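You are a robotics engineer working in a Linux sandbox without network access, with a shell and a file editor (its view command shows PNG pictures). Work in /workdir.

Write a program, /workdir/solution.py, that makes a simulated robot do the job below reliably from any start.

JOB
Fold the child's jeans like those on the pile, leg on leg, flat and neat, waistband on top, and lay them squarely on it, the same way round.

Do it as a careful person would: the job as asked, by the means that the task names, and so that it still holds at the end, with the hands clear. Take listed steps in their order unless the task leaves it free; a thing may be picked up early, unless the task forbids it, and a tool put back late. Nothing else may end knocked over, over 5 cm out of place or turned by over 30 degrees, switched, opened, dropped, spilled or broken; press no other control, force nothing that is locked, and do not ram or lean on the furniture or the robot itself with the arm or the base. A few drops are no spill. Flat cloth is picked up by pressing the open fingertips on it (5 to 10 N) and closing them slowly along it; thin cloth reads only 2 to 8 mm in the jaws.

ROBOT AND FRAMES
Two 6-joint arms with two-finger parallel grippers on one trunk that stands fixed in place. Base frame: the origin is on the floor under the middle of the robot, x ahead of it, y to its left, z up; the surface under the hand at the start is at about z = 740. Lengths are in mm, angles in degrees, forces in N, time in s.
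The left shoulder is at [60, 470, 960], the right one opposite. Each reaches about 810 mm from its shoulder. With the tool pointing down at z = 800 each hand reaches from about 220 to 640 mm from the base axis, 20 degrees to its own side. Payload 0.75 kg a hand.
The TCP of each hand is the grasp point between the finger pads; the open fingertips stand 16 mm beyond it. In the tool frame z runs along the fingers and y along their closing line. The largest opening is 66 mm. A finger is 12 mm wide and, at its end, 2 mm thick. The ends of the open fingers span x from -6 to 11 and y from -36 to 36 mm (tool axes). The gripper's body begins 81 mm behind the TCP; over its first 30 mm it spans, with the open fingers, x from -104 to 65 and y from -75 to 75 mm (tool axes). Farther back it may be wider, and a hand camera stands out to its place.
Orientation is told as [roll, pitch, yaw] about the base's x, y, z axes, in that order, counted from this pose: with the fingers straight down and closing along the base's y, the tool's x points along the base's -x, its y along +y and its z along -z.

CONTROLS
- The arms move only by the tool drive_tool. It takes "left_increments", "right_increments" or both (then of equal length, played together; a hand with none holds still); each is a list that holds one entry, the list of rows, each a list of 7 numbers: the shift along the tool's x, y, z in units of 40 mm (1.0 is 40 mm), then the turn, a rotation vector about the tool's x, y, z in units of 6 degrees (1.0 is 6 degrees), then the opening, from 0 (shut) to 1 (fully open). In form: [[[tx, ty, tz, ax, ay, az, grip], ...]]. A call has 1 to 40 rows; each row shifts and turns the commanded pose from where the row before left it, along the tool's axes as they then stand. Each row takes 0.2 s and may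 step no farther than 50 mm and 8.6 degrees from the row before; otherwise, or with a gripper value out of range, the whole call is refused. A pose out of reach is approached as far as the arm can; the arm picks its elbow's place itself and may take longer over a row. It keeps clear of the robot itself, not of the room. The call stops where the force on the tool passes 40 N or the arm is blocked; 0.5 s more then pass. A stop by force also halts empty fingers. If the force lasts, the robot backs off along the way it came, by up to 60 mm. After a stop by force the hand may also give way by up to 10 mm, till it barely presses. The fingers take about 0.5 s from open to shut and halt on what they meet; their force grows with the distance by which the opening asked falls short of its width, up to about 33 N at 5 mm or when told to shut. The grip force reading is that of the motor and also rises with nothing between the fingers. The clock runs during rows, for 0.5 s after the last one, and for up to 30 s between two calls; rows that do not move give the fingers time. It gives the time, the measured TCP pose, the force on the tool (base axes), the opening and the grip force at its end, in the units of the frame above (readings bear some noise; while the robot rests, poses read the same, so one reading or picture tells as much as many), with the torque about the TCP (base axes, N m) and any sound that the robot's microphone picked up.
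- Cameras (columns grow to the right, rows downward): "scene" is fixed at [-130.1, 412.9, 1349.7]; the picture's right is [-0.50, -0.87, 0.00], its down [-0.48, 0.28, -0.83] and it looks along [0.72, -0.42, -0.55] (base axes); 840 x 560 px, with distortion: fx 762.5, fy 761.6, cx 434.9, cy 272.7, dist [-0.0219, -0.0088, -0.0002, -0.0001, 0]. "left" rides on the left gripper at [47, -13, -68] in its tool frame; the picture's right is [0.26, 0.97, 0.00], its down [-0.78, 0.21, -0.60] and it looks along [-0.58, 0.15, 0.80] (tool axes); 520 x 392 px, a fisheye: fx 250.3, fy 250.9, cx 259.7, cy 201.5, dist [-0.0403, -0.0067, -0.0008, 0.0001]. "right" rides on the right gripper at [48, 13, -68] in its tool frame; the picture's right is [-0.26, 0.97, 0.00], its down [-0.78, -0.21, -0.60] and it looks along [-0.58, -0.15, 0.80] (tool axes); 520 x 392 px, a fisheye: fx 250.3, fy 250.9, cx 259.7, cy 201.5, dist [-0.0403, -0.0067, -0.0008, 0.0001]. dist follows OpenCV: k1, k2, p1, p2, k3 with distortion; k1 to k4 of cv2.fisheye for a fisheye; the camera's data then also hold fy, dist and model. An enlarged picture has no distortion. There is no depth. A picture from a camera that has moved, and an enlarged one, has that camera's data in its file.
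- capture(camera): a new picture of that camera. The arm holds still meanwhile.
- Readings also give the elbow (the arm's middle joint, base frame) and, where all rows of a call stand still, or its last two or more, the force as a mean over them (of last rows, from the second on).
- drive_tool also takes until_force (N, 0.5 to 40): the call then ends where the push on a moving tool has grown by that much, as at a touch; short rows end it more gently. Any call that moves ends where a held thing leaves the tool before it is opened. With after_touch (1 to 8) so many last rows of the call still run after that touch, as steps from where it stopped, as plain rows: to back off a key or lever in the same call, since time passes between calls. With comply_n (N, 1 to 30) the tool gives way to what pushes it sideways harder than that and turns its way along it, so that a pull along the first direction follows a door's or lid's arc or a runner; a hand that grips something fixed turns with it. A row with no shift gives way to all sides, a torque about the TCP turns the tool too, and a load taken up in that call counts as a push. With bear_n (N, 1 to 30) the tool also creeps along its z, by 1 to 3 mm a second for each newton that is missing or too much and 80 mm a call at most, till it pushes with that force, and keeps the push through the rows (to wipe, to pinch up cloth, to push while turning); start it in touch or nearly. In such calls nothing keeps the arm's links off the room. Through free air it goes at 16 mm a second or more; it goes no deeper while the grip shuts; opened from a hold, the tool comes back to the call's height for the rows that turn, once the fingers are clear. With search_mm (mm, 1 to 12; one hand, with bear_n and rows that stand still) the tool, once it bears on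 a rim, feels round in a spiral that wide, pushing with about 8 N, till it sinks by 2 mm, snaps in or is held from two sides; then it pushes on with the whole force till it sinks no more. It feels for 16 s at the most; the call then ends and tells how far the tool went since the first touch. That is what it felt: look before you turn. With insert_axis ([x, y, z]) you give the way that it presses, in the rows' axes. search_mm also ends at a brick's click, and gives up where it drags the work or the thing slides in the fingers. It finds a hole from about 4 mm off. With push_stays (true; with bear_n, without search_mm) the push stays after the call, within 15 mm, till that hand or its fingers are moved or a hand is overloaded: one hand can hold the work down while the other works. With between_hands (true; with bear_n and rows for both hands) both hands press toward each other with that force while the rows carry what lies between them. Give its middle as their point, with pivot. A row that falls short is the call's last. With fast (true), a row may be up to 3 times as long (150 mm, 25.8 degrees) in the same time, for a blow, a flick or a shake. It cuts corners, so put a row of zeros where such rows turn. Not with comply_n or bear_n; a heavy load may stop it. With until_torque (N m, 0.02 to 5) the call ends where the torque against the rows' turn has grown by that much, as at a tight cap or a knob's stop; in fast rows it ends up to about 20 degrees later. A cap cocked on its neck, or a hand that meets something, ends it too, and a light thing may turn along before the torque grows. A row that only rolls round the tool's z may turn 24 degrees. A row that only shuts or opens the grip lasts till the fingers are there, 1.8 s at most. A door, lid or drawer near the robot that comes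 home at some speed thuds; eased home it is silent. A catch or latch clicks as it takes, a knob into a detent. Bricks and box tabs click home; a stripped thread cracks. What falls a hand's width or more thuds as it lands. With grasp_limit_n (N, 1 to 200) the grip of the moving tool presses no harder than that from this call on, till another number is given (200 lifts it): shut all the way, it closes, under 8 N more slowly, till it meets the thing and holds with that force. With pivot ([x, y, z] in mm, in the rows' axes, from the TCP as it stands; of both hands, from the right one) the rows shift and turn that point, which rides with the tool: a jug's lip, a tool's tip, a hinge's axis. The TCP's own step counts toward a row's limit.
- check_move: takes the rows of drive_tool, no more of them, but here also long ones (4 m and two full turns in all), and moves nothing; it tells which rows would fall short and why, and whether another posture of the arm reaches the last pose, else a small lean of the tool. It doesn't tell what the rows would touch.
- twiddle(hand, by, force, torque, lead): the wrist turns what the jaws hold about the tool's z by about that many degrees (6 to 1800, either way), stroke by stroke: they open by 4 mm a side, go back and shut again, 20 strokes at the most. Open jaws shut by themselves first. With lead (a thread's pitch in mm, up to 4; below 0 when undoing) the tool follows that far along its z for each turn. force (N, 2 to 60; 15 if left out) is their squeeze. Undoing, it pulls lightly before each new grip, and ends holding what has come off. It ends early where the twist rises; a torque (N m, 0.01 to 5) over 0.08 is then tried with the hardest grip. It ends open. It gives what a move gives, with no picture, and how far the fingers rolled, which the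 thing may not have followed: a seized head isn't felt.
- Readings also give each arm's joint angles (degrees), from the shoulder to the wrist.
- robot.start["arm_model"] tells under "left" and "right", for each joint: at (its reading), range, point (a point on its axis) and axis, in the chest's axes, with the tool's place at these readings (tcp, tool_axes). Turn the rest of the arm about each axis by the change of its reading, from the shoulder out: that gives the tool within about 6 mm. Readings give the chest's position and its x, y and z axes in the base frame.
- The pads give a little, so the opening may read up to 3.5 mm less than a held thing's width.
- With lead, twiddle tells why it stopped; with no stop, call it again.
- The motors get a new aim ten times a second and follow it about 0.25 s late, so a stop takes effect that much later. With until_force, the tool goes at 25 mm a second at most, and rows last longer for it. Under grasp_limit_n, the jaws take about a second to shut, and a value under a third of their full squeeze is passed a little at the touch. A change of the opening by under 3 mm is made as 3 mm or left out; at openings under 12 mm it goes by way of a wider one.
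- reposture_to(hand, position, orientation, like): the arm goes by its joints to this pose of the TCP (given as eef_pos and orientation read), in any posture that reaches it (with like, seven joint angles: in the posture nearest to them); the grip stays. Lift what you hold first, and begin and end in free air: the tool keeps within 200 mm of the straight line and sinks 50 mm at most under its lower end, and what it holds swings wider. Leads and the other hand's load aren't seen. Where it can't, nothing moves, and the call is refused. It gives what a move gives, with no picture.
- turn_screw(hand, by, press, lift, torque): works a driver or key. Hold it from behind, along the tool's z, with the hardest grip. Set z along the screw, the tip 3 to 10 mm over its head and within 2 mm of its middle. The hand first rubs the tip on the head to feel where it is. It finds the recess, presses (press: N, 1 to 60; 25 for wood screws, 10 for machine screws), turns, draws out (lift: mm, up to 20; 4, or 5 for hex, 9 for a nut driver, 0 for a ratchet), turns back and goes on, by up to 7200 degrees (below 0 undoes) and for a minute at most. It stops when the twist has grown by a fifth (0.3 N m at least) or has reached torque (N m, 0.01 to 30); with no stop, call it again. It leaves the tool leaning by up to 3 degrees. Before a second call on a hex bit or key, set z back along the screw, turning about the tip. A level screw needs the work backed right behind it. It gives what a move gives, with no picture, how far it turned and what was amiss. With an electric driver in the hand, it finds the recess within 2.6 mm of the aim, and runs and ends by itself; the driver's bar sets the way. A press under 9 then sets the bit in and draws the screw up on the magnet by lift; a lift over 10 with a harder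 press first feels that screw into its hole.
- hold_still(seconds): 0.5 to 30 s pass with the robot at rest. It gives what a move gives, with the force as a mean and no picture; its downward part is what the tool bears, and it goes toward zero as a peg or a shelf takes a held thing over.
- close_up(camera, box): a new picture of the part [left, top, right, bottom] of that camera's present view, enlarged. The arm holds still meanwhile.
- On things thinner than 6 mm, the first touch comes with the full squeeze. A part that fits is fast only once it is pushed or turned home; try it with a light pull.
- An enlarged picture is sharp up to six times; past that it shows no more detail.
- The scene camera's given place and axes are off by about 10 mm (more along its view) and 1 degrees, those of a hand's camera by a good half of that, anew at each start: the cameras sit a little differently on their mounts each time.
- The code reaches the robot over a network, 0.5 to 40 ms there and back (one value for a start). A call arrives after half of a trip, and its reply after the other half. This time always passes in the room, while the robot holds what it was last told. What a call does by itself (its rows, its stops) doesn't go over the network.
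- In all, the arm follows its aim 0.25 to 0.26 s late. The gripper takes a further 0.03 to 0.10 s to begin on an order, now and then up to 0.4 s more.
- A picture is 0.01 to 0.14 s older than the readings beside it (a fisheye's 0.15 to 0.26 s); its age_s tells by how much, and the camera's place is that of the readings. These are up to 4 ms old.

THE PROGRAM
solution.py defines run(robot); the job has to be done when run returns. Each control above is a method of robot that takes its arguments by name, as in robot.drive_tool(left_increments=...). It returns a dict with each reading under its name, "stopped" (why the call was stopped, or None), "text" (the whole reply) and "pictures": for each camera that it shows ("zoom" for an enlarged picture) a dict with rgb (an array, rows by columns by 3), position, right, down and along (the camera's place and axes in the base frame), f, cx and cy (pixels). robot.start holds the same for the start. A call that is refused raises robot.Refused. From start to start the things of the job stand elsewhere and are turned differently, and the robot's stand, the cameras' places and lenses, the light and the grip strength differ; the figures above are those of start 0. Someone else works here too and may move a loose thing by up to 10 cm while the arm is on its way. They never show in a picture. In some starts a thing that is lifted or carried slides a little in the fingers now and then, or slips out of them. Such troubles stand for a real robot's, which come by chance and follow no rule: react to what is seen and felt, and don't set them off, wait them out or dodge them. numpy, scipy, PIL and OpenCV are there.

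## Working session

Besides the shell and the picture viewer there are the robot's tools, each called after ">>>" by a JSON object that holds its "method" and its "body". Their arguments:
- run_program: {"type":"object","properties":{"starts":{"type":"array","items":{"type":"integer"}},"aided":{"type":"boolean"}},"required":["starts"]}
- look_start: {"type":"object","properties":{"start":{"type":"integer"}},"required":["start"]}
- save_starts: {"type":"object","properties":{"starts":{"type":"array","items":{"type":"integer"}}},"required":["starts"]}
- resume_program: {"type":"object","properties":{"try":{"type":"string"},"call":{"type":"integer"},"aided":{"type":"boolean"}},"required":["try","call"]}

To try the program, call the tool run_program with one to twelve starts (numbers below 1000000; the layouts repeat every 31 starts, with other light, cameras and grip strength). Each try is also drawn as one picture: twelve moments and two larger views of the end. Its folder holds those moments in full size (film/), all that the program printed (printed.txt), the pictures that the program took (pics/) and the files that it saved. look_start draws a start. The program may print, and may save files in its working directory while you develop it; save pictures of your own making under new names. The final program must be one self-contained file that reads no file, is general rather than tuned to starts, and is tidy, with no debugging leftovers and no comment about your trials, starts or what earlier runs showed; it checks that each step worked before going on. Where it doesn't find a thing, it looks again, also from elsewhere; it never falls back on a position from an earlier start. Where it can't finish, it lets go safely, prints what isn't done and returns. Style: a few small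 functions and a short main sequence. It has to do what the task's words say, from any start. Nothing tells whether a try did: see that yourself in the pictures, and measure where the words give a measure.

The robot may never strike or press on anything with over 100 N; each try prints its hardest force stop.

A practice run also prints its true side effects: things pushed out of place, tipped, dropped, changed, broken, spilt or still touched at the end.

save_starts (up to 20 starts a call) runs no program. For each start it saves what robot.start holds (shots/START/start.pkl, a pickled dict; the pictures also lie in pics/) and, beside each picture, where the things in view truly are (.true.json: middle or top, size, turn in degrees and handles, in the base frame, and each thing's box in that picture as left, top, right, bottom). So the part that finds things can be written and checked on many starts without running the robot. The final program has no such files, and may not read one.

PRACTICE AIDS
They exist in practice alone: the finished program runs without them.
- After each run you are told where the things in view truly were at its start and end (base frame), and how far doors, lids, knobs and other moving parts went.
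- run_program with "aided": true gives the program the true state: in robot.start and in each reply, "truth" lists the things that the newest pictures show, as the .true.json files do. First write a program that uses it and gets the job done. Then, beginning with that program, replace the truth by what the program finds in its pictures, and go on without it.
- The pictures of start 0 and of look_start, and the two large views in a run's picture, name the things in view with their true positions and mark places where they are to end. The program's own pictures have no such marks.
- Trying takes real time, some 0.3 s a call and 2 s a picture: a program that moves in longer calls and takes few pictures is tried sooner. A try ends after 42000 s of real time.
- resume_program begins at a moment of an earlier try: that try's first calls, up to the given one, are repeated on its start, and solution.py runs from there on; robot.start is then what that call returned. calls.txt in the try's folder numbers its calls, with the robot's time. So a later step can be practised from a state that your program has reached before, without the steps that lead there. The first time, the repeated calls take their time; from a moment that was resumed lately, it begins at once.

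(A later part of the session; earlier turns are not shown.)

```bash
cd /workdir/dev; cat job.py
```

```text
# ---------------------------------------------------------------- looking

# Fingertip place, yaw and lean of the views from which the cameras are checked against each other.
SURVEY = {"left": [(400, 330, 1020, 0, -25), (380, 200, 1020, 0, -30), (340, 300, 900, -50, 0),
                   (500, 400, 900, -90, 0), (540, 250, 870, 60, 0), (520, 330, 850, 0, 15)],
          "right": [(400, -385, 1030, 0, -25), (320, -120, 975, 0, -15), (330, -150, 900, 50, 0),
                    (480, -230, 900, 90, 0), (470, -120, 900, -60, 0), (540, -150, 870, 0, 20)]}


def look_from(arms, poses):
    arms.move({h: [pose, pose] for h, pose in poses.items()})
    return [arms.picture(h) for h in poses]


def look_at(arms, spots):
    """Two pictures by each hand from as steeply above its spot as it can reach."""
    pictures = []
    for swing in (-20, 20):
        poses = {}
        for hand, spot in spots.items():
            yaw = heading(arms.from_shoulder(hand, spot)) + swing
            for lean in range(24, -30, -3):
                poses[hand] = vec(*spot[:2], 1010) - (75 - 3.5 * lean) * bearing(yaw), tool(yaw, -lean, yaw)
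                if arms.stretch(hand, *poses[hand]) < 560:
                    break
        pictures += look_from(arms, poses)
    return pictures


def survey(arms):
    """Look over the whole table, and measure from that how far the arms are off their readings."""
    pictures = [arms.picture(h) for h in HANDS]
    for views in zip(*SURVEY.values()):
        pictures += look_from(arms, {h: (vec(*view[:3]), tool(*view[3:])) for h, view in zip(HANDS, views)})
    errors, misfit = calibrate(pictures)
    note("misfit", (misfit * 100).astype(int), {h: np.r_[np.degrees(e[:6])] for h, e in errors.items()})
    if np.median(misfit) > 0.15:
        raise Trouble("the pictures of the table don't agree")
    arms.correct(errors)
    return pictures


def look_at_pile(arms, guess):
    tag("pile")
    pile = find_pile(look_at(arms, {"right": guess.at(guess.length / 2, 0)}))
    seen("pile", pile)
    return pile


# ---------------------------------------------------------------- gripping

def edge_miss(picture, edge, outward):
    """How far beyond the expected point a close picture shows the cloth's edge, with its dark openings."""
    out, side, _ = np.moveaxis(grid(np.arange(-30, 31), np.arange(-3, 4), 0), -1, 0)
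    points = edge + out[..., None] * bearing(outward) + side[..., None] * bearing(outward + 90)
    denim, light, _ = sample(picture, points)[0].mean(axis=1).T
    miss = np.sum((denim > 0.5) | (light < np.log(0.22 * picture["wood"][0]))) - 30.5
    note("edge miss", miss)
    if abs(miss) > 27:
        raise Trouble("the jeans aren't where I saw them")
    return miss


def touch_down(arms, aims, force):
    """Lower each hand over its aim, step by step, till a fingertip presses on the table."""
    for step in range(14):
        shifts = {}
        for hand, aim in aims.items():
            tip, axes = arms.pose(hand)
            height = tip[2] - HALF_OPENING * abs(axes[2, 1]) - TABLE
            if step < 2:
                shifts[hand] = (aim - tip) * [1, 1, 0] + ((16, 6)[step] - height) * UP
            elif height > 12 or arms.reply[hand + "_wrist_force"][2] < force:
                shifts[hand] = -max(height - 5, 2.5) * UP
        if not shifts:
            return
        if arms.shift(shifts, step=12):
            break
    raise Trouble("the fingers don't get down to the table")


def pinch_pose(arms, hand, spot, outward):
    """The open hand with its inner fingertip on a spot, leaning sideways as far as reach needs; None if it can't."""
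    tip = spot + HALF_OPENING * bearing(outward)
    away = arms.from_shoulder(hand, tip)
    yaw = outward - 90 * np.sign(away @ bearing(outward - 90))
    yaw = (yaw + 180) % 360 - 180
    for lean in range(0, 43):
        if arms.stretch(hand, tip, tool(yaw, lean, yaw)) < MOST_STRETCH:
            return tip, tool(yaw, lean, yaw)
    return None


def pinch(arms, cloth, spots):
    """Pinch the cloth's edge at each hand's (spot, outward heading); return where the inner fingertips held it."""
    hover = {h: pinch_pose(arms, h, spot + 32 * UP, outward) for h, (spot, outward) in spots.items()}
    if any(pose is None for pose in hover.values()):
        raise Trouble("the jeans are out of reach")
    arms.move({h: [(tip + 50 * UP, axes), (tip, axes)] for h, (tip, axes) in hover.items()})
    aims = {}
    for hand, (spot, outward) in spots.items():
        edge = spot + cloth.to_edge(spot, outward) * bearing(outward) + 6 * UP
        aims[hand] = hover[hand][0] + edge_miss(arms.picture(hand), edge, outward) * bearing(outward)
    touch_down(arms, aims, C["force1"])
    held = {h: arms.pose(h)[0] - HALF_OPENING * bearing(outward) for h, (_, outward) in spots.items()}
    paths = {h: [(arms.goal[h][0] - inward * bearing(outward), arms.goal[h][1]) for inward in np.linspace(12, 45, 11)]
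             for h, (_, outward) in spots.items()}
    arms.follow(paths, {h: 0.0 for h in spots}, grasp_limit_n=C["squeeze1"])
    [arms.picture(h) for h in spots]
    if any(arms.width(h) < 1 for h in spots):
        raise Trouble("the fingers caught no cloth")
    return held


def scooping(hand, direction, lean):
    """The tool pointing toward a heading, one finger above the other."""
    return tool(direction + (90 if hand == "left" else -90), lean, direction)


def scoop(arms, hand, edge, outward, depth):
    """Slide the lower finger so far under the cloth's edge and shut; return the fingertips' offset from the edge."""
    inward = outward + 180 + np.clip(265 - edge[0], 0, 30) * (1 if hand == "right" else -1)
    axes, ahead = scooping(hand, inward, C["lean"]), bearing(inward)
    above = HALF_OPENING * axes[:, 1] * np.sign(axes[2, 1])
    ready = edge - 14 * ahead + above + 22 * UP, axes
    arms.move({hand: [(ready[0] + 90 * UP, scooping(hand, inward, 35)), (ready[0] + 40 * UP, axes), ready]})
    beside = edge + 26 * bearing(outward + (90 if hand == "left" else -90)) + 2 * UP
    edge = edge + edge_miss(arms.picture(hand), beside, outward) * bearing(outward)
    touch_down(arms, {hand: edge - C["before"] * ahead + above}, C["force2"])
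    arms.picture(hand)
    tip, axes = arms.goal[hand]
    gap = (edge + above - arms.pose(hand)[0]) @ ahead + 8
    note("gap", gap - 8)
    way = [(tip + gap * ahead + C["rise"][0] * UP, axes), (tip + (gap + depth) * ahead + C["rise"][1] * UP, axes)]
    arms.move({hand: way}, step=7)
    arms.picture(hand)
    arms.set_grip({hand: 0.0}, grasp_limit_n=C["squeeze2"])
    arms.picture(hand)
    note(hand, "scooped", arms.pose(hand)[0] - edge, "w", arms.width(hand))
    return (arms.pose(hand)[0] - edge) * [1, 1, 0]


def let_go(arms, hands):
    arms.set_grip({h: 1.0 for h in hands})
    arms.move({h: arms.reachable(h, arms.goal[h][0] + 90 * UP, arms.goal[h][1]) for h in hands}, step=30)


# ---------------------------------------------------------------- folding

def fold_leg_on_leg(arms, jeans):
    """Take the far leg by its hip and its hem's corner and turn it over onto the near one."""
    across = jeans.direction + 90
    hip = jeans.at(C["hip_u"], jeans.to_edge(jeans.at(C["hip_u"], 0), across) - C["hip_depth"])
    corner = jeans.at(*jeans.place_of(jeans.points[np.argmax(jeans.points @ bearing(across - 45))]))
    corner -= C["corner_depth"] * bearing(across - 45)
    spots, slants = {}, {}
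    for hand, spot, choices in (("left", hip, range(18, 70, 5)), ("right", corner, range(-45, -75, -5))):
        slants[hand] = next((s for s in choices if pinch_pose(arms, hand, spot + 32 * UP, across + s)), choices[0])
        spots[hand] = spot, across + slants[hand]
    tag("pinch1")
    held = pinch(arms, jeans, spots)
    tag("fold1")
    paths = {h: [] for h in HANDS}
    for hand in HANDS:
        (u, v), axes = jeans.place_of(held[hand]), arms.goal[hand][1]
        upright = turn_between(axes, tool(heading(axes[:, 1]) - 90)) * C["upright"]
        note(hand, "held", u, v, "slant", slants[hand], "lean", np.degrees(np.arccos(-axes[2, 2])))
        for share in np.arange(1, 17) / 16:
            side, rise = np.cos(np.pi * share), np.sin(np.pi * share)
            if hand == "left":
                tip = jeans.at(u + 8 * rise, v * side, 0.92 * v * rise + 6 + 19 * share ** 2)
            else:
                tip = jeans.at(u - 8 * rise, v * side, np.interp(side, [-1, -0.45, 0, 0.55, 0.9, 1], C["hem_z"]))
            swing = -2 * slants[hand] * np.clip((share - 0.15) / 0.65, 0, 1)
            paths[hand].append(arms.reachable(hand, tip, turn(np.radians(swing) * UP) @ turn(upright * min(1, 2 * share)) @ axes))
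    arms.follow(paths)
    arms.settle({h: path[-1] for h, path in paths.items()})
    [arms.picture(h) for h in HANDS]
    let_go(arms, HANDS)


def look_at_strip(arms, before, pile):
    tag("strip")
    pictures = look_at(arms, {"left": before.at(0.2 * before.length, -80), "right": before.at(0.8 * before.length, -110)})
    strip = Outline(cloth_points(pictures, 12, pile), before.direction, guide=0, skip=0.35)
    seen("strip", strip)
    return strip


def end_of(cloth, u, outward):
    """The middle of the cloth's edge at its first or last end."""
    inside = cloth.at(u, cloth.middle_at(abs(u - 25))) - 60 * bearing(outward)
    return inside + cloth.to_edge(inside, outward) * bearing(outward)


def room_behind(strip, pile):
    """How far the strip has to be drawn for a hand to fit between its hems and the pile."""
    u, v = strip.place_of(pile.points)
    return max(0, strip.length + 175 - np.min(u[np.abs(v - strip.middle_at(strip.length - 25)) < 125], initial=1e4))


def take_by_both_ends(arms, strip, pile):
    """Take the waist, draw the hems clear of the pile and take them; return the strip and the (u, v) held."""
    tag("waist")
    edge = end_of(strip, 0, strip.direction + 180)
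    places = {"left": strip.place_of(edge + scoop(arms, "left", edge, strip.direction + 180, C["waist_depth"]))}
    taken_at, draw = arms.pose("left")[0], room_behind(strip, pile)
    if draw:
        arms.shift({"left": -(draw + 15) * strip.along}, step=20)
        strip = strip.placed(strip.origin + arms.pose("left")[0] - taken_at + 6 * strip.along, strip.direction)
    tag("hem")
    edge = end_of(strip, strip.length, strip.direction)
    places["right"] = strip.place_of(edge + scoop(arms, "right", edge, strip.direction, C["hem_depth"]))
    note("held", places["left"], places["right"])
    return strip, places


def turn_over(arms, hand, end, height):
    """Carry what a hand holds in an arc to a point, bringing the tool upright, and let go there."""
    start, axes = arms.goal[hand]
    upright = turn_between(axes, tool(heading(axes[:, 0]) + 180))
    path = []
    for share in np.linspace(0, 1, int(np.linalg.norm(end - start) / 21))[1:]:
        tip = start + (end - start) * (1 - np.cos(np.pi * share)) / 2 + height * np.sin(np.pi * share) * UP
        path.append(arms.reachable(hand, tip, turn(upright * min(1, 2 * share)) @ axes))
    arms.follow({hand: path})
    arms.settle({hand: path[-1]})
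    arms.picture(hand)
    let_go(arms, [hand])


def fold_in_thirds(arms, strip, pile):
    """Fold the hems over the knees and the waist over both, into a packet as long as the pile."""
    strip, places = take_by_both_ends(arms, strip, pile)
    (waist_u, waist_v), (hem_u, hem_v) = places["left"], places["right"]
    tag("fold2")
    lane = strip.placed(vec(np.clip(strip.at(0.55 * strip.length, 0)[0], 360, 395), C["lane_y"], 0), -90)
    square = turn(np.radians(lane.direction - strip.direction) * UP)
    raised = turn(np.radians(30) * strip.across * C["raise"]) @ arms.goal["right"][1]
    arms.move({"left": [arms.goal["left"], (lane.at(waist_u, waist_v, 30), square @ arms.goal["left"][1])],
               "right": [(strip.at(hem_u - 10, hem_v, 85), raised), (lane.at(hem_u - 10, hem_v, 85), square @ raised)]}, step=25)
    crease = 2 * pile.length + C["crease"]
    turn_over(arms, "right", lane.at(2 * crease - hem_u, hem_v + C["hem_in"], C["z2"]), C["H2"])
    tag("doubled")
    pull = lane.at(waist_u, waist_v) - lane.at(0.6 * crease, -10)
    lane = lane.placed(lane.origin + (470 - C["lane_y"]) * pull / np.linalg.norm(pull), -90)
    arms.move({"left": (lane.at(waist_u, waist_v, 30), arms.goal["left"][1])}, step=20)
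    pictures = look_at(arms, {"right": lane.at(crease - 80, 0)})
    doubled = Outline(cloth_points(pictures, 14, pile), -90, guide=0, skip=0.45)
    seen("doubled", doubled); note("left tip in doubled", *doubled.place_of(arms.pose("left")[0]), "crease", crease)
    arms.move({"right": (vec(400, -230, 1000), tool(20))})
    tag("fold3")
    side = waist_v + (strip.width - doubled.width) / 2 + C["waist_in"]
    turn_over(arms, "left", doubled.at(doubled.length - waist_u - C["waist_gap"], side, C["z3"]), C["H3"])
    return doubled


# ---------------------------------------------------------------- laying it on the pile

def look_at_packet(arms, doubled, pile):
    tag("packet")
    centre = doubled.at(0.75 * doubled.length, 0)
    arms.move({"left": (vec(centre[0], centre[1] + 230, 970), tool(-90))})
    packet = Outline(cloth_points(look_at(arms, {"right": centre}), 22, pile), doubled.direction)
    seen("packet", packet)
    tag("packetL"); seen("packetL", Outline(cloth_points([arms.picture("left")], 20, pile), doubled.direction))
    return packet


def scoop_up(arms, packet):
    """Take the packet by its waistband end; return the (u, v) held."""
    tag("scoop")
    inside = packet.at(packet.length - 60, C["scoop_v"])
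    edge = inside + packet.to_edge(inside, packet.direction) * packet.along
    place = packet.place_of(edge + scoop(arms, "right", edge, packet.direction, C["packet_depth"]))
    tag("heldL"); seen("heldL", Outline(cloth_points([arms.picture("left")], 20, None), packet.direction))
    note("held", *place)
    return place


def lay_on_pile(arms, packet, place, pile):
    """Let the packet hang from the hand, set its lower end on the pile's near edge and lay it down along the pile."""
    tag("carry")
    (u, v), tip, inward, back = place, arms.pose("right")[0], packet.direction + 180, pile.direction + 180
    top, near = PILE_TOP - TABLE, (pile.length - packet.length) / 2
    way = [(tip + 50 * UP + 20 * packet.along, scooping("right", inward, 50)),
           (tip + 140 * UP + 80 * packet.along, scooping("right", inward, 30)),
           (tip * [1, 1, 0] + 170 * packet.along + (PILE_TOP + u + 30) * UP, scooping("right", inward + 30, 0)),
           (pile.at(near + C["touch"], v, top + u + 30), scooping("right", back, 0))]
    arms.move({"right": [arms.reachable("right", *pose) for pose in way], "left": [(vec(400, 60, 960), tool(-80, 5, -80))] * 4}, step=28)
    arms.picture("left"); arms.picture("right")
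    tag("lay")
    path = [arms.reachable("right", pile.at(near + C["touch"] + (u - C["lay_short"] - C["touch"]) * np.sin(angle), v, top + 28 + (u - 38) * np.cos(angle)),
                           scooping("right", back, C["lay_lean"] * angle / (np.pi / 2))) for angle in np.linspace(0, np.pi / 2, 15)]
    arms.move({"right": path[0]}, step=20)
    arms.picture("left")
    arms.follow({"right": path[1:]})
    arms.settle({"right": path[-1]})
    arms.picture("left"); note("release lean", np.degrees(np.arcsin(-path[-1][1][:, 2] @ pile.along)))
    tag("release")
    arms.shift({"right": 10 * UP}, step=4, grips={"right": 0.6})
    tip = arms.goal["right"][0]
    arms.move({"right": [arms.reachable("right", tip + 45 * pile.along + 30 * UP, scooping("right", back, 25)),
                         arms.reachable("right", tip + 65 * pile.along + 100 * UP, scooping("right", back, 10))]}, step=15)
    arms.set_grip({"right": 1.0})
    arms.picture("left")
```

```bash
cd /workdir; ls runs | tail -8; grep -v "hardest press" runs/019_start93/log.txt | cut -c1-220; cat dev/res.py dev/show.py dev/mos.py dev/raw.py dev/sc.py dev/far.py
```

```text
016_start31
016_start62
016_start8
016_start9
016_start93
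017_start93
018_start93
019_start93
start None None
      truth own [[267, -215, 749], [288, -199, 763], [309, 414, 767], [326, 429, 748]] box [[437, 431], [326, 429], [267, -215], [376, -214]] top 773.0 neck [434.0, 430.0, 760.0]
      truth pile [424.0, -385.0, 779.0] -90.0
resumed 93 None
  > SEEN pile origin [ 310.  -382.6] dir 0.1 L 227.5 W 170.1 A 371.2
  > SEEN strip origin [356.1 435.4] dir -90.4 L 645.9 W 163.3 A 852.2
== waist
#1 t=50.1 l goal=[374, 427, 790] off=[-3, -4, 5] ang=1 F=[-4, -2, 2] w=66.0
  > edge miss 6.5
#3 t=50.9 l goal=[377, 431, 779] off=[-3, -4, 4] ang=1 F=[-4, -2, 3] w=66.0
#4 t=51.6 l goal=[376, 431, 771] off=[-2, -3, 4] ang=1 F=[-4, -2, 3] w=66.0
#5 t=52.4 l goal=[376, 431, 768] off=[-1, -3, 4] ang=1 F=[-3, 0, 4] w=66.0
#6 t=53.1 l goal=[376, 431, 766] off=[-2, -3, 5] ang=1 F=[-6, 0, 8] w=65.5
  > gap 8.3
      truth own [[267, -215, 748], [288, -199, 763], [309, 414, 766], [329, 428, 746]] box [[433, 430], [309, 414], [267, -215], [376, -214]] top 772.0 neck [433.0, 430.0, 757.0]
#8 t=54.9 l goal=[376, 397, 770] off=[3, 6, 1] ang=2 F=[3, 12, 7] w=65.6
      truth own [[267, -215, 748], [288, -199, 763], [307, 411, 771], [335, 425, 757]] box [[427, 427], [307, 411], [267, -215], [376, -214]] top 783.0 neck [427.0, 427.0, 767.0]
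#10 t=56.1 l goal=[376, 397, 770] off=[0, 0, 1] ang=1 F=[3, 2, 0] w=4.3
  > left scooped [  2.9 -40.1  30.9] w 4.3
      truth own [[278, -170, 748], [296, -153, 762], [302, 464, 772], [325, 475, 754]] box [[425, 480], [302, 464], [278, -170], [386, -166]] top 784.0 neck [423.0, 479.0, 763.0]
#12 t=57.9 l goal=[377, 503, 770] off=[-5, -53, 3] ang=3 F=[0, -3, 1] w=4.3
   !! the left forearm leant on something, up to 47 N
   !! stopped in row 6 (left hand): the arm was blocked (forearm on something outside); the commanded pose is now the measured one
== hem
#13 t=61.6 r goal=[317, -157, 790] off=[1, 5, 7] ang=1 F=[-2, 0, 2] w=66.0
   !! the left forearm leant on something, up to 15 N
  > edge miss 13.5
#15 t=62.6 r goal=[315, -169, 777] off=[3, 8, 7] ang=1 F=[1, 3, 2] w=66.0
#16 t=63.3 r goal=[314, -173, 767] off=[3, 7, 7] ang=1 F=[2, 2, 2] w=66.0
#17 t=64.0 r goal=[314, -173, 765] off=[2, 6, 7] ang=1 F=[0, 1, 4] w=66.0
#18 t=64.8 r goal=[314, -173, 762] off=[2, 7, 9] ang=1 F=[-3, 1, 9] w=66.0
  > gap 9.2
      truth own [[277, -163, 746], [294, -150, 762], [302, 464, 771], [325, 475, 754]] box [[425, 480], [302, 464], [277, -163], [381, -166]] top 783.0 neck [423.0, 479.0, 763.0]
#20 t=66.6 r goal=[314, -139, 766] off=[-1, 2, 4] ang=1 F=[-2, -7, 6] w=65.3
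   !! the left forearm leant on something, up to 7 N
      truth own [[281, -163, 759], [294, -136, 782], [302, 464, 771], [325, 475, 754]] box [[425, 480], [302, 464], [281, -163], [377, -165]] top 788.0 neck [423.0, 479.0, 763.0]
#22 t=67.8 r goal=[314, -139, 766] off=[-1, 4, 4] ang=1 F=[-1, -2, 2] w=3.9
  > right scooped [-3.2 37.9 30.3] w 3.9
  > held (np.float64(45.31727862107379), np.float64(20.763971649910264)) (np.float64(605.201871533732), np.float64(-33.62819707747183))
== fold2
      truth own [[311, -260, 808], [304, -233, 828], [323, 331, 794], [344, 345, 780]] box [[419, 362], [329, 342], [311, -260], [384, -253]] top 837.0 neck [423.0, 342.0, 789.0]
#24 t=70.4 l goal=[381, 310, 770] off=[1, 4, -8] ang=3 F=[3, 0, -3] w=4.3
#24 t=70.4 r goal=[326, -240, 825] off=[0, 6, -4] ang=0 F=[4, 4, -4] w=3.9
      truth own [[295, 8, 789], [309, 13, 771], [322, 330, 793], [343, 344, 779]] box [[424, 355], [329, 341], [281, -117], [400, -120]] top 798.0 neck [424.0, 341.0, 789.0]
#25 t=73.2 r goal=[326, 6, 766] off=[1, -4, 4] ang=0 F=[-4, -7, 1] w=3.9
      truth own [[295, 13, 785], [308, 17, 767], [322, 330, 793], [343, 344, 779]] box [[424, 355], [328, 341], [281, -115], [401, -118]] top 795.0 neck [424.0, 341.0, 789.0]
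#26 t=73.9 r goal=[326, 10, 762] off=[1, -3, 4] ang=0 F=[-3, -9, 2] w=3.9
      truth own [[309, -11, 794], [307, 24, 762], [321, 330, 793], [343, 344, 778]] box [[424, 355], [328, 341], [280, -120], [400, -123]] top 795.0 neck [424.0, 341.0, 789.0]
#28 t=75.1 r goal=[326, 10, 762] off=[2, -1, 4] ang=0 F=[-5, -8, 1] w=65.7
      truth own [[292, 15, 773], [305, 25, 757], [321, 330, 793], [343, 344, 778]] box [[424, 355], [328, 341], [280, -120], [400, -123]] top 793.0 neck [424.0, 341.0, 789.0]
#29 t=76.5 r goal=[326, 10, 852] off=[-1, -4, -19] ang=2 F=[0, -1, -3] w=65.7
== doubled
      truth own [[303, 92, 774], [316, 102, 758], [325, 438, 778], [346, 447, 756]] box [[448, 451], [325, 438], [290, -42], [411, -46]] top 783.0 neck [446.0, 451.0, 763.0]
#30 t=78.2 l goal=[395, 424, 770] off=[-1, 0, 2] ang=2 F=[-4, -4, 2] w=4.3
#31 t=80.1 r goal=[285, -3, 1010] off=[3, 2, -12] ang=1 F=[3, 7, 1] w=65.7
#33 t=82.3 r goal=[354, -43, 1010] off=[-1, 0, -3] ang=1 F=[-4, -5, -4] w=65.7
  > SEEN doubled origin [360.2 487.9] dir -87.7 L 530.2 W 169.3 A 716.7
  > left tip in doubled 64.3 32.8 crease 476.9
#35 t=84.6 r goal=[400, -230, 1000] off=[0, 4, -7] ang=1 F=[5, 4, 0] w=65.7
== fold3
      truth own [[302, 92, 768], [315, 103, 751], [343, -8, 788], [365, 8, 799]] box [[411, -45], [448, 209], [289, 207], [291, -41]] top 808.0 neck [459.0, 16.0, 800.0]
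#36 t=88.7 l goal=[397, 8, 778] off=[13, 10, -7] ang=3 F=[-7, 8, 2] w=4.3
      truth own [[302, 92, 769], [315, 103, 751], [336, -14, 778], [359, 0, 789]] box [[407, -46], [449, 206], [293, 207], [287, -41]] top 802.0 neck [445.0, 3.0, 793.0]
#37 t=89.5 l goal=[384, -2, 785] off=[16, 14, -24] ang=4 F=[8, -10, 2] w=4.4
      truth own [[302, 93, 768], [315, 103, 751], [335, -16, 774], [365, 28, 807]] box [[407, -49], [451, 205], [292, 209], [287, -41]] top 807.0 neck [437.0, 22.0, 801.0]
#39 t=90.7 l goal=[384, -2, 785] off=[12, 13, -25] ang=4 F=[5, -7, -1] w=65.7
      truth own [[301, 93, 768], [315, 103, 751], [335, -18, 768], [352, -9, 787]] box [[457, -18], [451, 205], [292, 209], [287, -41]] top 796.0 neck [457.0, -18.0, 757.0]
#40 t=92.0 l goal=[384, -2, 875] off=[12, 10, -36] ang=5 F=[0, 1, -3] w=66.0
== pile
#41 t=93.7 r goal=[433, -383, 1010] off=[0, 1, -2] ang=1 F=[-8, -1, -3] w=65.7
#43 t=95.8 r goal=[431, -377, 1010] off=[2, 1, -3] ang=1 F=[4, 2, 3] w=65.7
  > SEEN pile origin [ 311.3 -387.1] dir 2.0 L 227.0 W 171.5 A 373.9
== packet
#45 t=98.9 l goal=[376, 321, 970] off=[12, -1, -10] ang=3 F=[6, -4, 0] w=66.0
#46 t=101.7 r goal=[287, 14, 1010] off=[0, -1, 3] ang=0 F=[-2, -9, -4] w=65.7
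#48 t=103.7 r goal=[357, -25, 1010] off=[-3, 0, -1] ang=0 F=[-3, -4, -2] w=65.7
  > SEEN packet origin [373.3 210.2] dir -89.7 L 252.7 W 161.8 A 388.1
== packetL
  > SEEN packetL origin [376.7 205. ] dir -90.0 L 252.5 W 166.5 A 401.0
== scoop
#51 t=107.8 r goal=[375, -40, 790] off=[0, 4, 7] ang=1 F=[-2, -1, 1] w=65.7
  > edge miss 7.5
#53 t=108.8 r goal=[374, -45, 777] off=[2, 6, 8] ang=1 F=[0, 1, 2] w=65.7
#54 t=109.5 r goal=[372, -47, 766] off=[2, 6, 9] ang=1 F=[2, 1, 1] w=65.7
#55 t=110.2 r goal=[372, -47, 764] off=[1, 5, 8] ang=1 F=[0, 0, 2] w=65.7
#56 t=111.0 r goal=[372, -47, 761] off=[1, 5, 9] ang=1 F=[-3, -4, 6] w=65.3
#57 t=111.7 r goal=[372, -47, 759] off=[1, 4, 11] ang=1 F=[-6, -8, 12] w=64.7
  > gap 9.5
      truth own [[300, 94, 766], [315, 104, 751], [335, -15, 775], [354, 11, 797]] box [[450, -17], [451, 206], [292, 209], [288, -40]] top 799.0 neck [453.0, -14.0, 772.0]
#59 t=114.3 r goal=[372, 15, 763] off=[7, -3, 7] ang=1 F=[-2, -9, 6] w=65.5
      truth own [[296, 102, 762], [313, 110, 751], [331, -1, 786], [358, 17, 792]] box [[452, 209], [292, 216], [287, -32], [444, -13]] top 797.0 neck [447.0, -10.0, 778.0]
#61 t=116.8 r goal=[372, 15, 763] off=[1, 2, 3] ang=0 F=[-3, -3, 1] w=14.0
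  > right scooped [-1.7 67.4 25.6] w 14.0
== heldL
  > SEEN heldL origin [381.9 212. ] dir -93.2 L 270.5 W 166.2 A 392.4
  > held 185.3 -1.3
== carry
      truth own [[293, -466, 912], [307, -447, 899], [289, -432, 1025], [277, -404, 1015]] box [[343, -467], [309, -321], [262, -309], [278, -474]] top 1053.0 neck [271.0, -321.0, 1029.0]
#64 t=123.5 r goal=[298, -389, 1007] off=[2, 3, -3] ang=1 F=[4, 2, -2] w=13.9
#64 t=123.5 l goal=[400, 60, 960] off=[15, 5, -7] ang=2 F=[-6, 7, -1] w=66.0
      truth own [[291, -466, 912], [305, -447, 899], [289, -432, 1025], [277, -405, 1015]] box [[342, -468], [310, -320], [266, -307], [273, -472]] top 1053.0 neck [276.0, -319.0, 1030.0]
== lay
      truth own [[286, -466, 878], [301, -448, 865], [286, -434, 991], [274, -406, 981]] box [[338, -470], [311, -322], [265, -307], [266, -472]] top 1020.0 neck [273.0, -321.0, 996.0]
#67 t=124.8 r goal=[298, -389, 967] off=[-1, 1, 4] ang=1 F=[0, 1, 0] w=13.9
      truth own [[288, -466, 877], [304, -448, 865], [286, -434, 991], [274, -406, 980]] box [[339, -469], [311, -322], [266, -307], [266, -472]] top 1020.0 neck [274.0, -321.0, 996.0]
      truth own [[400, -461, 811], [393, -443, 802], [489, -423, 841], [468, -396, 846]] box [[532, -457], [494, -308], [282, -314], [287, -474]] top 862.0 neck [488.0, -306.0, 845.0]
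#69 t=128.2 r goal=[474, -383, 820] off=[2, 5, 3] ang=1 F=[-8, -1, 2] w=13.8
      truth own [[398, -462, 811], [391, -443, 802], [488, -426, 839], [468, -399, 844]] box [[533, -457], [495, -311], [282, -314], [286, -474]] top 860.0 neck [490.0, -309.0, 843.0]
#70 t=128.9 r goal=[472, -388, 817] off=[2, 7, 4] ang=1 F=[-8, -1, 3] w=13.8
  > release lean 45.0
== release
      truth own [[398, -462, 811], [391, -443, 802], [492, -425, 839], [462, -406, 850]] box [[535, -462], [497, -311], [282, -314], [286, -474]] top 857.0 neck [493.0, -310.0, 841.0]
#72 t=130.2 r goal=[472, -388, 827] off=[1, 4, -4] ang=1 F=[-3, 0, 0] w=39.4
      truth own [[402, -460, 817], [393, -444, 803], [505, -419, 820], [490, -403, 841]] box [[543, -460], [499, -301], [282, -315], [288, -474]] top 846.0 neck [499.0, -301.0, 812.0]
#73 t=132.5 r goal=[537, -385, 927] off=[1, 1, -15] ang=2 F=[9, 2, 1] w=39.3
#74 t=133.4 r goal=[537, -385, 927] off=[0, 1, -15] ang=2 F=[10, 2, 1] w=66.0
== end
#76 t=136.9 r goal=[434, -384, 1010] off=[4, 2, -11] ang=1 F=[9, 1, 2] w=66.0
#78 t=138.9 r goal=[432, -378, 1010] off=[3, 1, -9] ang=2 F=[9, 3, 1] w=66.0
  > SEEN end origin [ 287.1 -384.1] dir 0.9 L 252.5 W 164.8 A 401.7
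== side
# res.py RUN tag [starts] -> dev/state.py : calibration + outlines at the last picture with that tag (or SAVE['states'][tag]), for resumed tries
import sys,pickle,glob,base64,zlib,numpy as np
run,tag=sys.argv[1:3]; out=[]
for s in sys.argv[3].split(','):
    S=pickle.load(open(f'/workdir/runs/{run}_start{s}/log.pkl','rb'))
    ps=[p for p in S['pics'] if p['tag']==tag]
    st=dict(start=int(s),arm_model=S.get('arm_model') or pickle.load(open(f'/workdir/shots/{s}/start.pkl','rb'))['arm_model'],errors=S['errors'])
    st['woods']={h:[tuple(map(float,p['wood'])) for p in S['pics'] if p['hand']==h][-1:]*9 for h in('left','right')}
    if 'states' in S and tag in S['states']: st.update(S['states'][tag]); print(s,'call',st['call'])
    else: st['tcp']={p['hand']:p['tool'][0] for p in ps}; st['seen']={n:o for n,t,o in S['seen'][::-1]}
    st['seen']={n:dict(o,points=np.round(o['points']*10).astype(np.int16)) for n,o in st['seen'].items() if n in (sys.argv[4].split(',') if len(sys.argv)>4 else st['seen'])}
    out.append(st)
def plain(x):
    if isinstance(x,np.ndarray): return ('A',str(x.dtype),x.shape,x.tobytes())
    if isinstance(x,np.generic): return x.item()
    if isinstance(x,dict): return {k:plain(v) for k,v in x.items()}
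    if isinstance(x,(list,tuple)): return type(x)(plain(v) for v in x)
    return x
open('/workdir/dev/state.py','w').write('\nimport base64, zlib\nSTATES = pickle.loads(zlib.decompress(base64.b64decode('+repr(base64.b64encode(zlib.compress(pickle.dumps(plain(out),4),9)))+''')))
def unplain(x):
    if isinstance(x, tuple) and len(x) == 4 and x[0] == 'A': return np.frombuffer(x[3], x[1]).reshape(x[2]).copy()
    if isinstance(x, dict): return {k: unplain(v) for k, v in x.items()}
    if isinstance(x, (list, tuple)): return type(x)(unplain(v) for v in x)
    return x
def resumed(robot):
    st = min(unplain(STATES), key=lambda s: sum(np.linalg.norm(t - robot.start[h + '_eef_pos']) for h, t in s['tcp'].items()))
    C.update(VAR.get(st['start'], {})); log('resumed', st['start'], VAR.get(st['start']))
    robot.start = dict(robot.start, arm_model=st['arm_model']); arms = Arms(robot)
    arms.errors, arms.woods = st['errors'], st['woods']; arms.start_from_readings()
    for k in ('command', 'goal', 'grip'):
        if k in st: setattr(arms, k, st[k])
    things = {}
    for n, o in st['seen'].items():
        things[n] = Outline.__new__(Outline); things[n].__dict__.update(o, points=o['points'] / 10.0); seen(n, things[n])
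    return arms, things
''')
import sys; sys.path.insert(0,'/workdir/dev')
from core import *
import pickle,glob,os
np.set_printoptions(suppress=True,linewidth=200,precision=1)
def load(d):
    S=pickle.load(open(d+'/log.pkl','rb'))
    for p in S['pics']:
        if 'jpg' in p: p['rgb']=cv2.imdecode(p.pop('jpg'),1)
    return S
def prep(p):
    if 'wood' not in p: p['wood']=wood_colour(p)
    if 'layers' not in p: p['layers']=colour_layers(p)
    return p
def rgbview(pics,z,B,res,marks=(),label=''):
    P=grid(np.arange(B[1],B[0],-res),np.arange(B[3],B[2],-res),z); tot=0;cov=1e-9
    for p in pics:
        prep(p)
        px=project(p,P,p['error']).astype(np.float32); l,rays=sample(p,P)
        im=cv2.remap(p['rgb'],px[...,0],px[...,1],cv2.INTER_CUBIC).astype(np.float32); im*=140/np.percentile(p['rgb'].mean(2),80)
        w=((l[...,2]>0.99)+1e-3)*(rays[...,2]/np.linalg.norm(rays,axis=-1))**16/np.linalg.norm(rays,axis=-1)**2*1e5
        tot=tot+im*w[...,None]; cov=cov+w[...,None]
    im=np.clip(tot/cov*1.15,0,255).astype(np.uint8)
    for x in range(int(np.ceil(B[0]/50))*50,int(B[1]),50):
        r=int((B[1]-x)/res); cv2.putText(im,str(x),(2,r+4),0,0.35,(255,255,0),1)
        for y in range(int(np.ceil(B[2]/50))*50,int(B[3]),50): cv2.circle(im,(int((B[3]-y)/res),r),1,(255,0,0),-1)
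    for y in range(int(np.ceil(B[2]/100))*100,int(B[3]),100): cv2.putText(im,str(y),(int((B[3]-y)/res)-12,10),0,0.35,(255,255,0),1)
    for q in marks: cv2.circle(im,(int((B[3]-q[1])/res),int((B[1]-q[0])/res)),2,(255,0,255),-1)
    cv2.putText(im,label,(30,28),0,0.5,(0,0,0),2)
    return im
def sheet(ims,cols,name='a.png'):
    H=max(i.shape[0] for i in ims);W=max(i.shape[1] for i in ims); ims=[np.pad(i,((0,H-i.shape[0]),(0,W-i.shape[1]),(0,0))) for i in ims]
    while len(ims)%cols: ims.append(ims[0]*0)
    cv2.imwrite('/workdir/view/'+name,np.vstack([np.hstack(ims[r:r+cols]) for r in range(0,len(ims),cols)])[...,::-1])
# mos.py RUN tag[,tag] z x0,x1,y0,y1 res cols [starts]
from show import *
run,tags,z,B,res,cols=sys.argv[1:7]; B=[float(b) for b in B.split(',')]
ds=sorted(glob.glob(f'/workdir/runs/{run}_*'),key=lambda d:int(''.join(c for c in d.split('start')[-1] if c.isdigit()) or 0))
if len(sys.argv)>7: ds=[d for s in sys.argv[7].split(',') for d in ds if d.split('start')[-1]==s]
ims=[]
for d in ds:
    S=load(d)
    for t in tags.split(','):
        ps=[p for p in S['pics'] if p['tag']==t]
        if not ps: ims.append(np.zeros((10,10,3),np.uint8)); continue
        tr=ps[-1]['truth']; marks=list(tr.get('small jeans',{}).get('own_corners',[]))+list(S['marks'].get(t,[]))
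        ims.append(rgbview(ps,float(z),B,float(res),marks,d.split('start')[-1]+' '+t))
sheet(ims,int(cols))
# raw.py RUN tag idx[,idx] cols W [starts] [crop x0,y0,x1,y1]
from show import *
run,tag,idx,cols,W=sys.argv[1:6]; W=int(W)
ds=sorted(glob.glob(f'/workdir/runs/{run}_*'),key=lambda d:int(''.join(c for c in d.split('start')[-1] if c.isdigit()) or 0))
if len(sys.argv)>6 and sys.argv[6]!='all': ds=[d for s in sys.argv[6].split(',') for d in ds if d.split('start')[-1]==s]
crop=[int(c) for c in sys.argv[7].split(',')] if len(sys.argv)>7 else None
ims=[]
for d in ds:
    S=load(d)
    ps=[p for p in S['pics'] if p['tag'] in tag.split(',')]
    for i in idx.split(','):
        if int(i)>=len(ps) or not ps: ims.append(np.zeros((10,10,3),np.uint8)); continue
        im=ps[int(i)]['rgb'].astype(np.float32); im=np.clip(im*165/np.percentile(im.mean(2),90),0,255).astype(np.uint8)
        if crop: im=im[crop[1]:crop[3],crop[0]:crop[2]]
        im=cv2.resize(im,(W,W*im.shape[0]//im.shape[1]),interpolation=cv2.INTER_CUBIC)
        cv2.putText(im,d.split('start')[-1]+' '+ps[int(i)]['tag']+' '+i,(5,15),0,0.5,(255,255,0),1); ims.append(im)
sheet(ims,int(cols))
# sc.py RUNDIR[,RUNDIR] cols W : scene shots and hand pictures of tries, in order
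from show import *
ims=[]; W=int(sys.argv[3])
for d in sys.argv[1].split(','):
    S=load(glob.glob('/workdir/runs/'+d+'*')[0])
    keep=sys.argv[4].split(',') if len(sys.argv)>4 else None
    for t,im in [(t,cv2.imdecode(j,1)) for t,j in S.get('scenes',[])]+[(p['tag'],p['rgb']) for p in S['pics']]:
        if keep and t not in keep: continue
        im=np.clip(im*(175/np.percentile(im.mean(2),90)),0,255).astype(np.uint8); im=cv2.resize(im,(W,W*im.shape[0]//im.shape[1]),interpolation=cv2.INTER_AREA)
        cv2.putText(im,d+' '+t,(5,15),0,0.5,(255,255,0),1); ims.append(im)
sheet(ims,int(sys.argv[2]))
import sys; sys.path.insert(0,'/workdir')
import solution as S, pickle, json, glob
from solution import *
for s in range(31):
    start=pickle.load(open(f'/workdir/shots/{s}/start.pkl','rb'))
    T=[t for f in glob.glob(f'/workdir/shots/{s}/pics/*.true.json') for t in json.load(open(f))['things']]
    K=np.array([t for t in T if t['name']=='small jeans'][0]['own_corners'])*[1,1,0]; O=(K[2]+K[3])/2; az=heading((K[0]+K[1])/2-O)
    P=[(t['centre'],t['yaw']) for t in T if t['name']=='folded jeans' and t['centre'][2]>770]
    class R: pass
    r=R(); r.start=start; arms=Arms(r); U,V=bearing(az),bearing(az+90); out=[]
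    for hand,spot,slants in(('left',O+90*U+130*V,(18,30,45)),('right',O+618*U+168*V,(-45,-52,-60))):
        for sl in slants:
            o=az+90+sl; tip=spot+(TABLE+5)*UP+33*bearing(o); away=arms.from_shoulder(hand,tip); yaw=o-90*np.sign(away@bearing(o-90))
            out.append(next((l for l in range(0,70) if arms.stretch(hand,tip,tool(yaw,l,yaw))<585),99))
    print(s,'waist',O[:2].astype(int),'az',int(az),'lean L',out[:3],'R',out[3:],'strip waist',(O-62*V)[:2].astype(int),'hem',(O+644*U-135*V)[:2].astype(int),'pile',P[:1])
```

```bash
cd /workdir; ls shots/0 shots/0/pics; cat shots/0/pics/*scene.true.json | head -120; nproc
```

```text
shots/0:
pics
start.pkl

shots/0/pics:
000_left.json
000_left.png
000_left.true.json
000_right.json
000_right.png
000_right.true.json
000_scene.json
000_scene.png
000_scene.true.json
{"time_s": 0.0, "things": [{"name": "small jeans", "centre": [449.0, 107.0, 744.0], "corners": [[645.0, -207.0, 749.0], [568.0, 435.0, 748.0], [317.0, 428.0, 751.0], [270.0, -217.0, 749.0]], "top_z": 759.0, "own_corners": [[270.0, -217.0, 749.0], [645.0, -207.0, 749.0], [568.0, 435.0, 748.0], [317.0, 428.0, 751.0]], "lies_open": 1.0, "neck": [440.0, 432.0, 742.0], "box": [95, 241, 737, 567]}, {"name": "folded jeans", "centre": [424.0, -385.0, 779.0], "size": [186.0, 241.0, 26.0], "yaw": -90.0, "tilt": 0, "foot_top_z": [766.0, 792.0], "box": [634, 210, 853, 324]}, {"name": "folded jeans", "centre": [421.0, -388.0, 753.0], "size": [186.0, 241.0, 26.0], "yaw": -93.0, "tilt": 0, "foot_top_z": [738.0, 767.0], "box": [638, 253, 854, 341]}]}2
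```

View /workdir/start0/pics/000_scene.png

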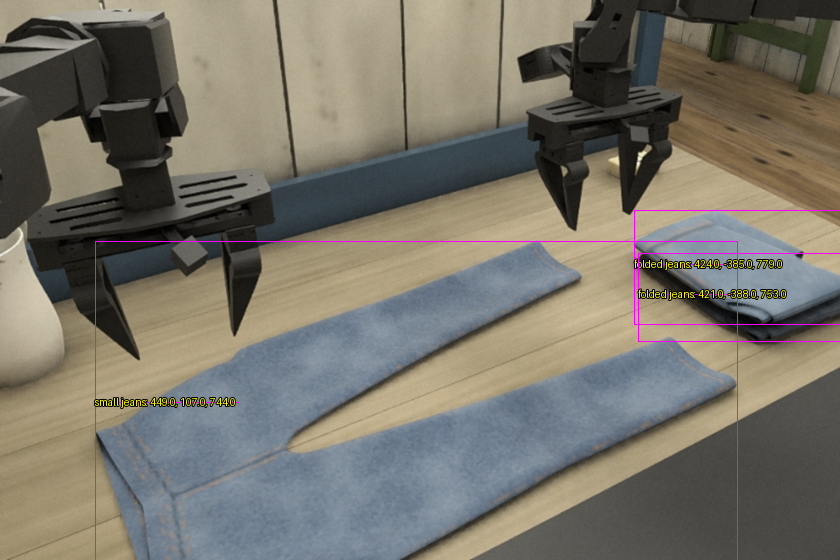

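```bash
cd /workdir; ls runs/019_start93 runs/019_start93/film; cd dev; python3 far.py; python3 - <<'P'
import cv2,glob,numpy as np
ims=[]
for s in [0,31,1,4,8,9,14,15,20,21,26,12]:
    im=cv2.imread(f'/workdir/shots/{s}/pics/000_scene.png'); im=cv2.resize(im,(480,320)); cv2.putText(im,str(s),(5,20),0,0.7,(0,255,255),2); ims.append(im)
cv2.imwrite('/workdir/view/a.png',np.vstack([np.hstack(ims[i:i+4]) for i in (0,4,8)]))
P
```

```text
runs/019_start93:
calls.txt
film
film.png
log.pkl
log.txt
pics
printed.txt
solution.py

runs/019_start93/film:
00_45s.png
01_56s.png
02_62s.png
03_73s.png
04_78s.png
05_91s.png
06_96s.png
07_108s.png
08_114s.png
09_130s.png
10_139s.png
11_139s.png
0 waist [442 431] az -88 lean L [0, 0, 0] R [18, 16, 15] strip waist [380 430] hem [ 322 -215] pile [([424.0, -385.0, 779.0], -90.0)]
1 waist [487 430] az -92 lean L [9, 5, 2] R [18, 16, 14] strip waist [425 432] hem [ 327 -208] pile [([611.0, -384.0, 779.0], -115.0)]
2 waist [425 461] az -91 lean L [0, 0, 0] R [8, 7, 6] strip waist [363 462] hem [ 275 -179] pile []
3 waist [392 469] az -81 lean L [0, 0, 0] R [41, 36, 33] strip waist [330 459] hem [ 358 -187] pile [([396.0, -327.0, 779.0], -87.0)]
4 waist [478 491] az -95 lean L [0, 0, 0] R [12, 11, 9] strip waist [416 497] hem [ 282 -136] pile [([432.0, -312.0, 779.0], -63.0)]
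5 waist [422 444] az -91 lean L [0, 0, 0] R [4, 3, 2] strip waist [360 445] hem [ 268 -195] pile [([465.0, -382.0, 779.0], -114.0)]
6 waist [371 432] az -87 lean L [0, 0, 0] R [2, 1, 0] strip waist [309 429] hem [ 259 -216] pile [([412.0, -351.0, 779.0], -79.0)]
7 waist [360 415] az -80 lean L [0, 0, 0] R [25, 22, 20] strip waist [298 404] hem [ 334 -242] pile [([403.0, -388.0, 779.0], -63.0)]
8 waist [362 500] az -83 lean L [0, 0, 0] R [26, 24, 22] strip waist [300 492] hem [ 305 -155] pile [([351.0, -308.0, 779.0], -78.0)]
9 waist [407 399] az -87 lean L [0, 0, 0] R [8, 6, 5] strip waist [345 396] hem [ 296 -249] pile [([400.0, -358.0, 779.0], -110.0)]
10 waist [434 454] az -85 lean L [0, 0, 0] R [34, 30, 28] strip waist [372 449] hem [ 355 -198] pile []
11 waist [539 399] az -94 lean L [99, 33, 21] R [23, 21, 19] strip waist [477 403] hem [ 359 -233] pile []
12 waist [451 455] az -97 lean L [0, 0, 0] R [0, 0, 0] strip waist [390 463] hem [ 232 -165] pile [([478.0, -403.0, 779.0], -68.0)]
13 waist [490 444] az -88 lean L [11, 6, 3] R [37, 33, 30] strip waist [428 442] hem [ 374 -203] pile []
14 waist [483 452] az -86 lean L [7, 3, 1] R [48, 43, 39] strip waist [421 448] hem [ 393 -199] pile []
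15 waist [593 416] az -96 lean L [99, 99, 46] R [31, 29, 26] strip waist [531 423] hem [ 384 -208] pile []
16 waist [356 418] az -80 lean L [0, 0, 0] R [25, 22, 19] strip waist [294 407] hem [ 333 -239] pile [([479.0, -337.0, 779.0], -91.0)]
17 waist [454 435] az -90 lean L [0, 0, 0] R [16, 14, 13] strip waist [392 435] hem [ 316 -208] pile []
18 waist [455 422] az -97 lean L [0, 0, 0] R [0, 0, 0] strip waist [393 430] hem [ 240 -199] pile []
19 waist [447 411] az -91 lean L [0, 0, 0] R [8, 7, 5] strip waist [385 412] hem [ 297 -229] pile []
20 waist [461 471] az -84 lean L [0, 0, 0] R [49, 43, 39] strip waist [399 465] hem [ 384 -182] pile [([458.0, -351.0, 779.0], -78.0)]
21 waist [400 504] az -88 lean L [0, 0, 0] R [16, 14, 13] strip waist [338 502] hem [ 278 -142] pile [([365.0, -355.0, 779.0], -83.0)]
22 waist [393 427] az -85 lean L [0, 0, 0] R [15, 13, 12] strip waist [331 422] hem [ 307 -224] pile [([505.0, -383.0, 779.0], -106.0)]
23 waist [363 436] az -87 lean L [0, 0, 0] R [2, 1, 0] strip waist [301 433] hem [ 257 -213] pile []
24 waist [495 453] az -98 lean L [9, 4, 1] R [3, 2, 1] strip waist [434 461] hem [ 270 -165] pile []
25 waist [351 398] az -85 lean L [0, 0, 0] R [0, 0, 0] strip waist [289 393] hem [ 264 -254] pile []
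26 waist [372 389] az -90 lean L [0, 0, 0] R [0, 0, 0] strip waist [310 389] hem [ 235 -254] pile [([378.0, -348.0, 780.0], -74.0)]
27 waist [439 463] az -96 lean L [0, 0, 0] R [0, 0, 0] strip waist [377 470] hem [ 236 -162] pile []
28 waist [373 419] az -89 lean L [0, 0, 0] R [0, 0, 0] strip waist [311 418] hem [ 245 -226] pile [([440.0, -350.0, 779.0], -83.0)]
29 waist [436 422] az -85 lean L [0, 0, 0] R [27, 24, 22] strip waist [374 417] hem [ 349 -230] pile [([377.0, -412.0, 779.0], -91.0)]
30 waist [433 405] az -92 lean L [0, 0, 0] R [0, 0, 0] strip waist [371 407] hem [ 269 -232] pile [([455.0, -378.0, 779.0], -62.0)]
```

View /workdir/view/a.png

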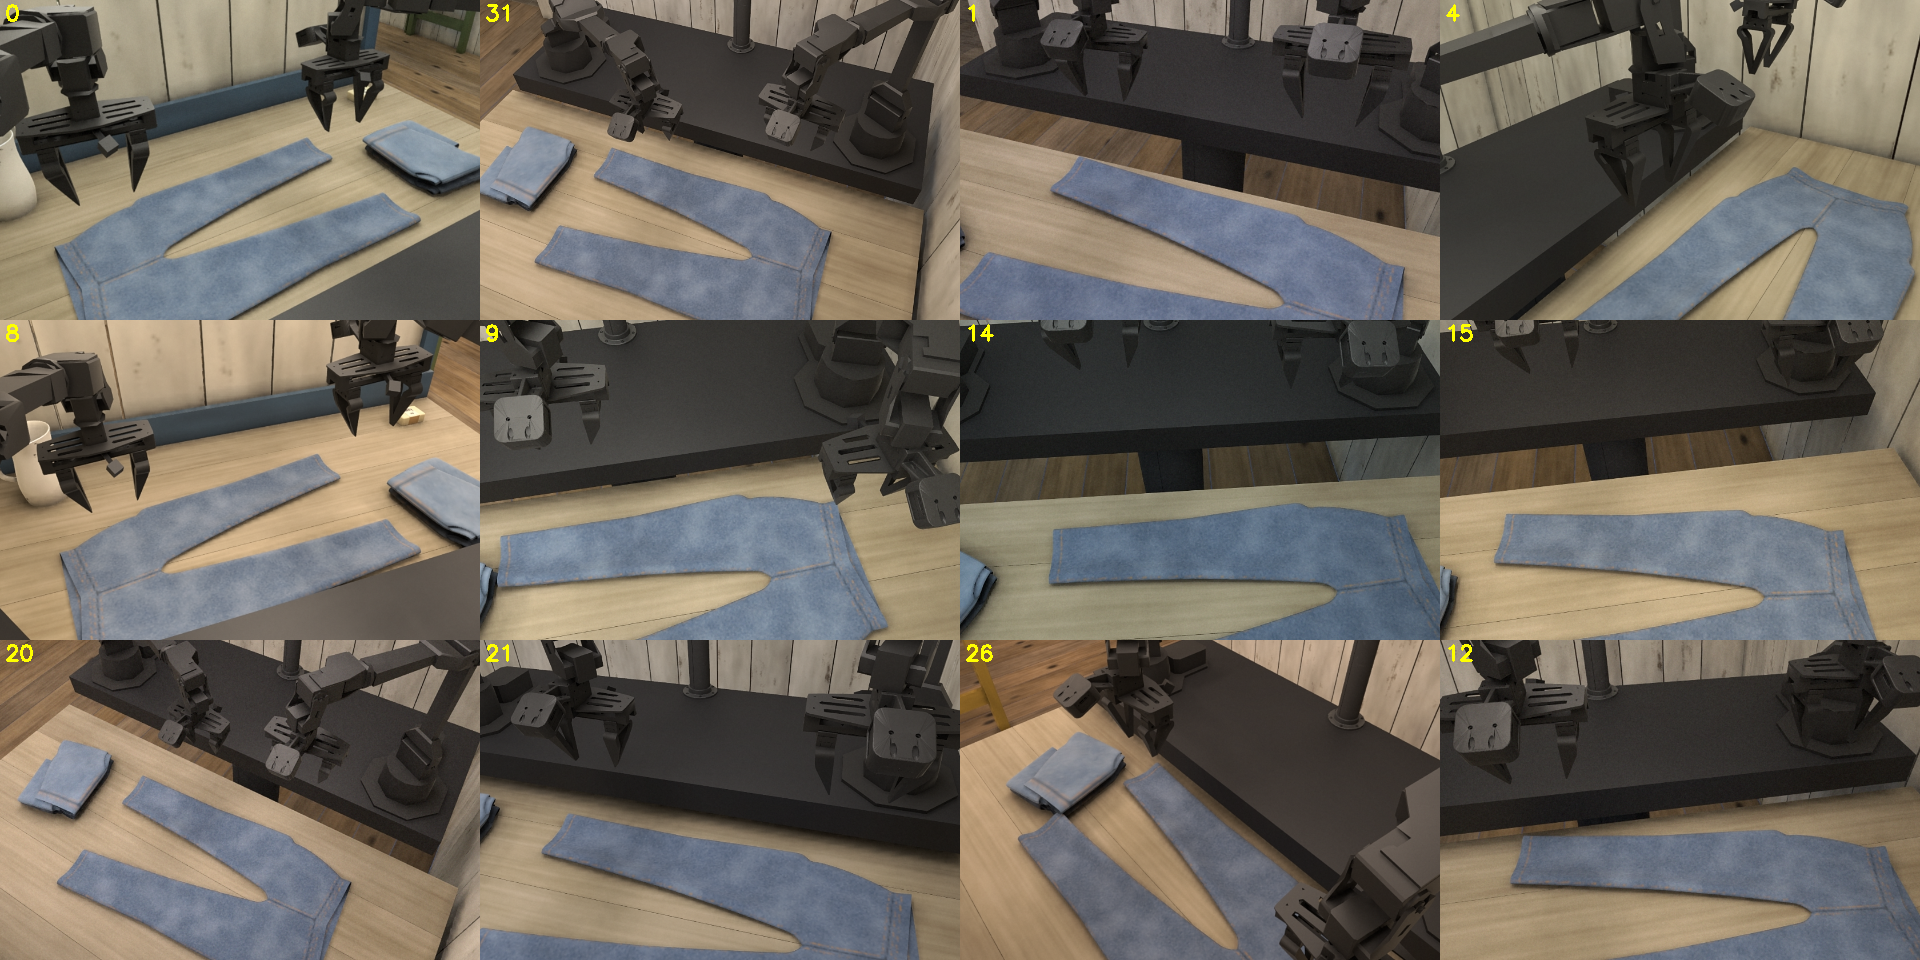

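```bash
cd /workdir/dev; python3 mos.py 016 survey 740 150,900,100,850 2.0 4; cat ../runs/019_start93/printed.txt | head; sed -n 1,40p ../runs/019_start93/calls.txt | cut -c1-150
```

```text
1 0.1 s capture
2 0.1 s capture
3 2.7 s drive_tool
4 2.8 s capture
5 2.8 s capture
6 5.0 s drive_tool
7 5.0 s capture
8 5.1 s capture
9 7.5 s drive_tool
10 7.5 s capture
11 7.5 s capture
12 9.5 s drive_tool
13 9.6 s capture
14 9.6 s capture
15 14.4 s drive_tool
16 14.4 s capture
17 14.5 s capture
18 17.0 s drive_tool
19 17.1 s capture
20 17.1 s capture
21 21.6 s drive_tool
22 21.6 s capture
23 23.5 s drive_tool
24 23.6 s capture
25 26.8 s drive_tool
26 27.6 s drive_tool
27 27.6 s capture
28 27.6 s capture
29 29.0 s drive_tool
30 31.8 s drive_tool
31 32.7 s drive_tool
32 32.7 s capture
33 32.8 s capture
34 38.4 s drive_tool
35 39.1 s drive_tool
36 39.1 s capture
37 39.2 s capture
38 40.4 s drive_tool
39 41.7 s drive_tool
40 45.3 s drive_tool
```

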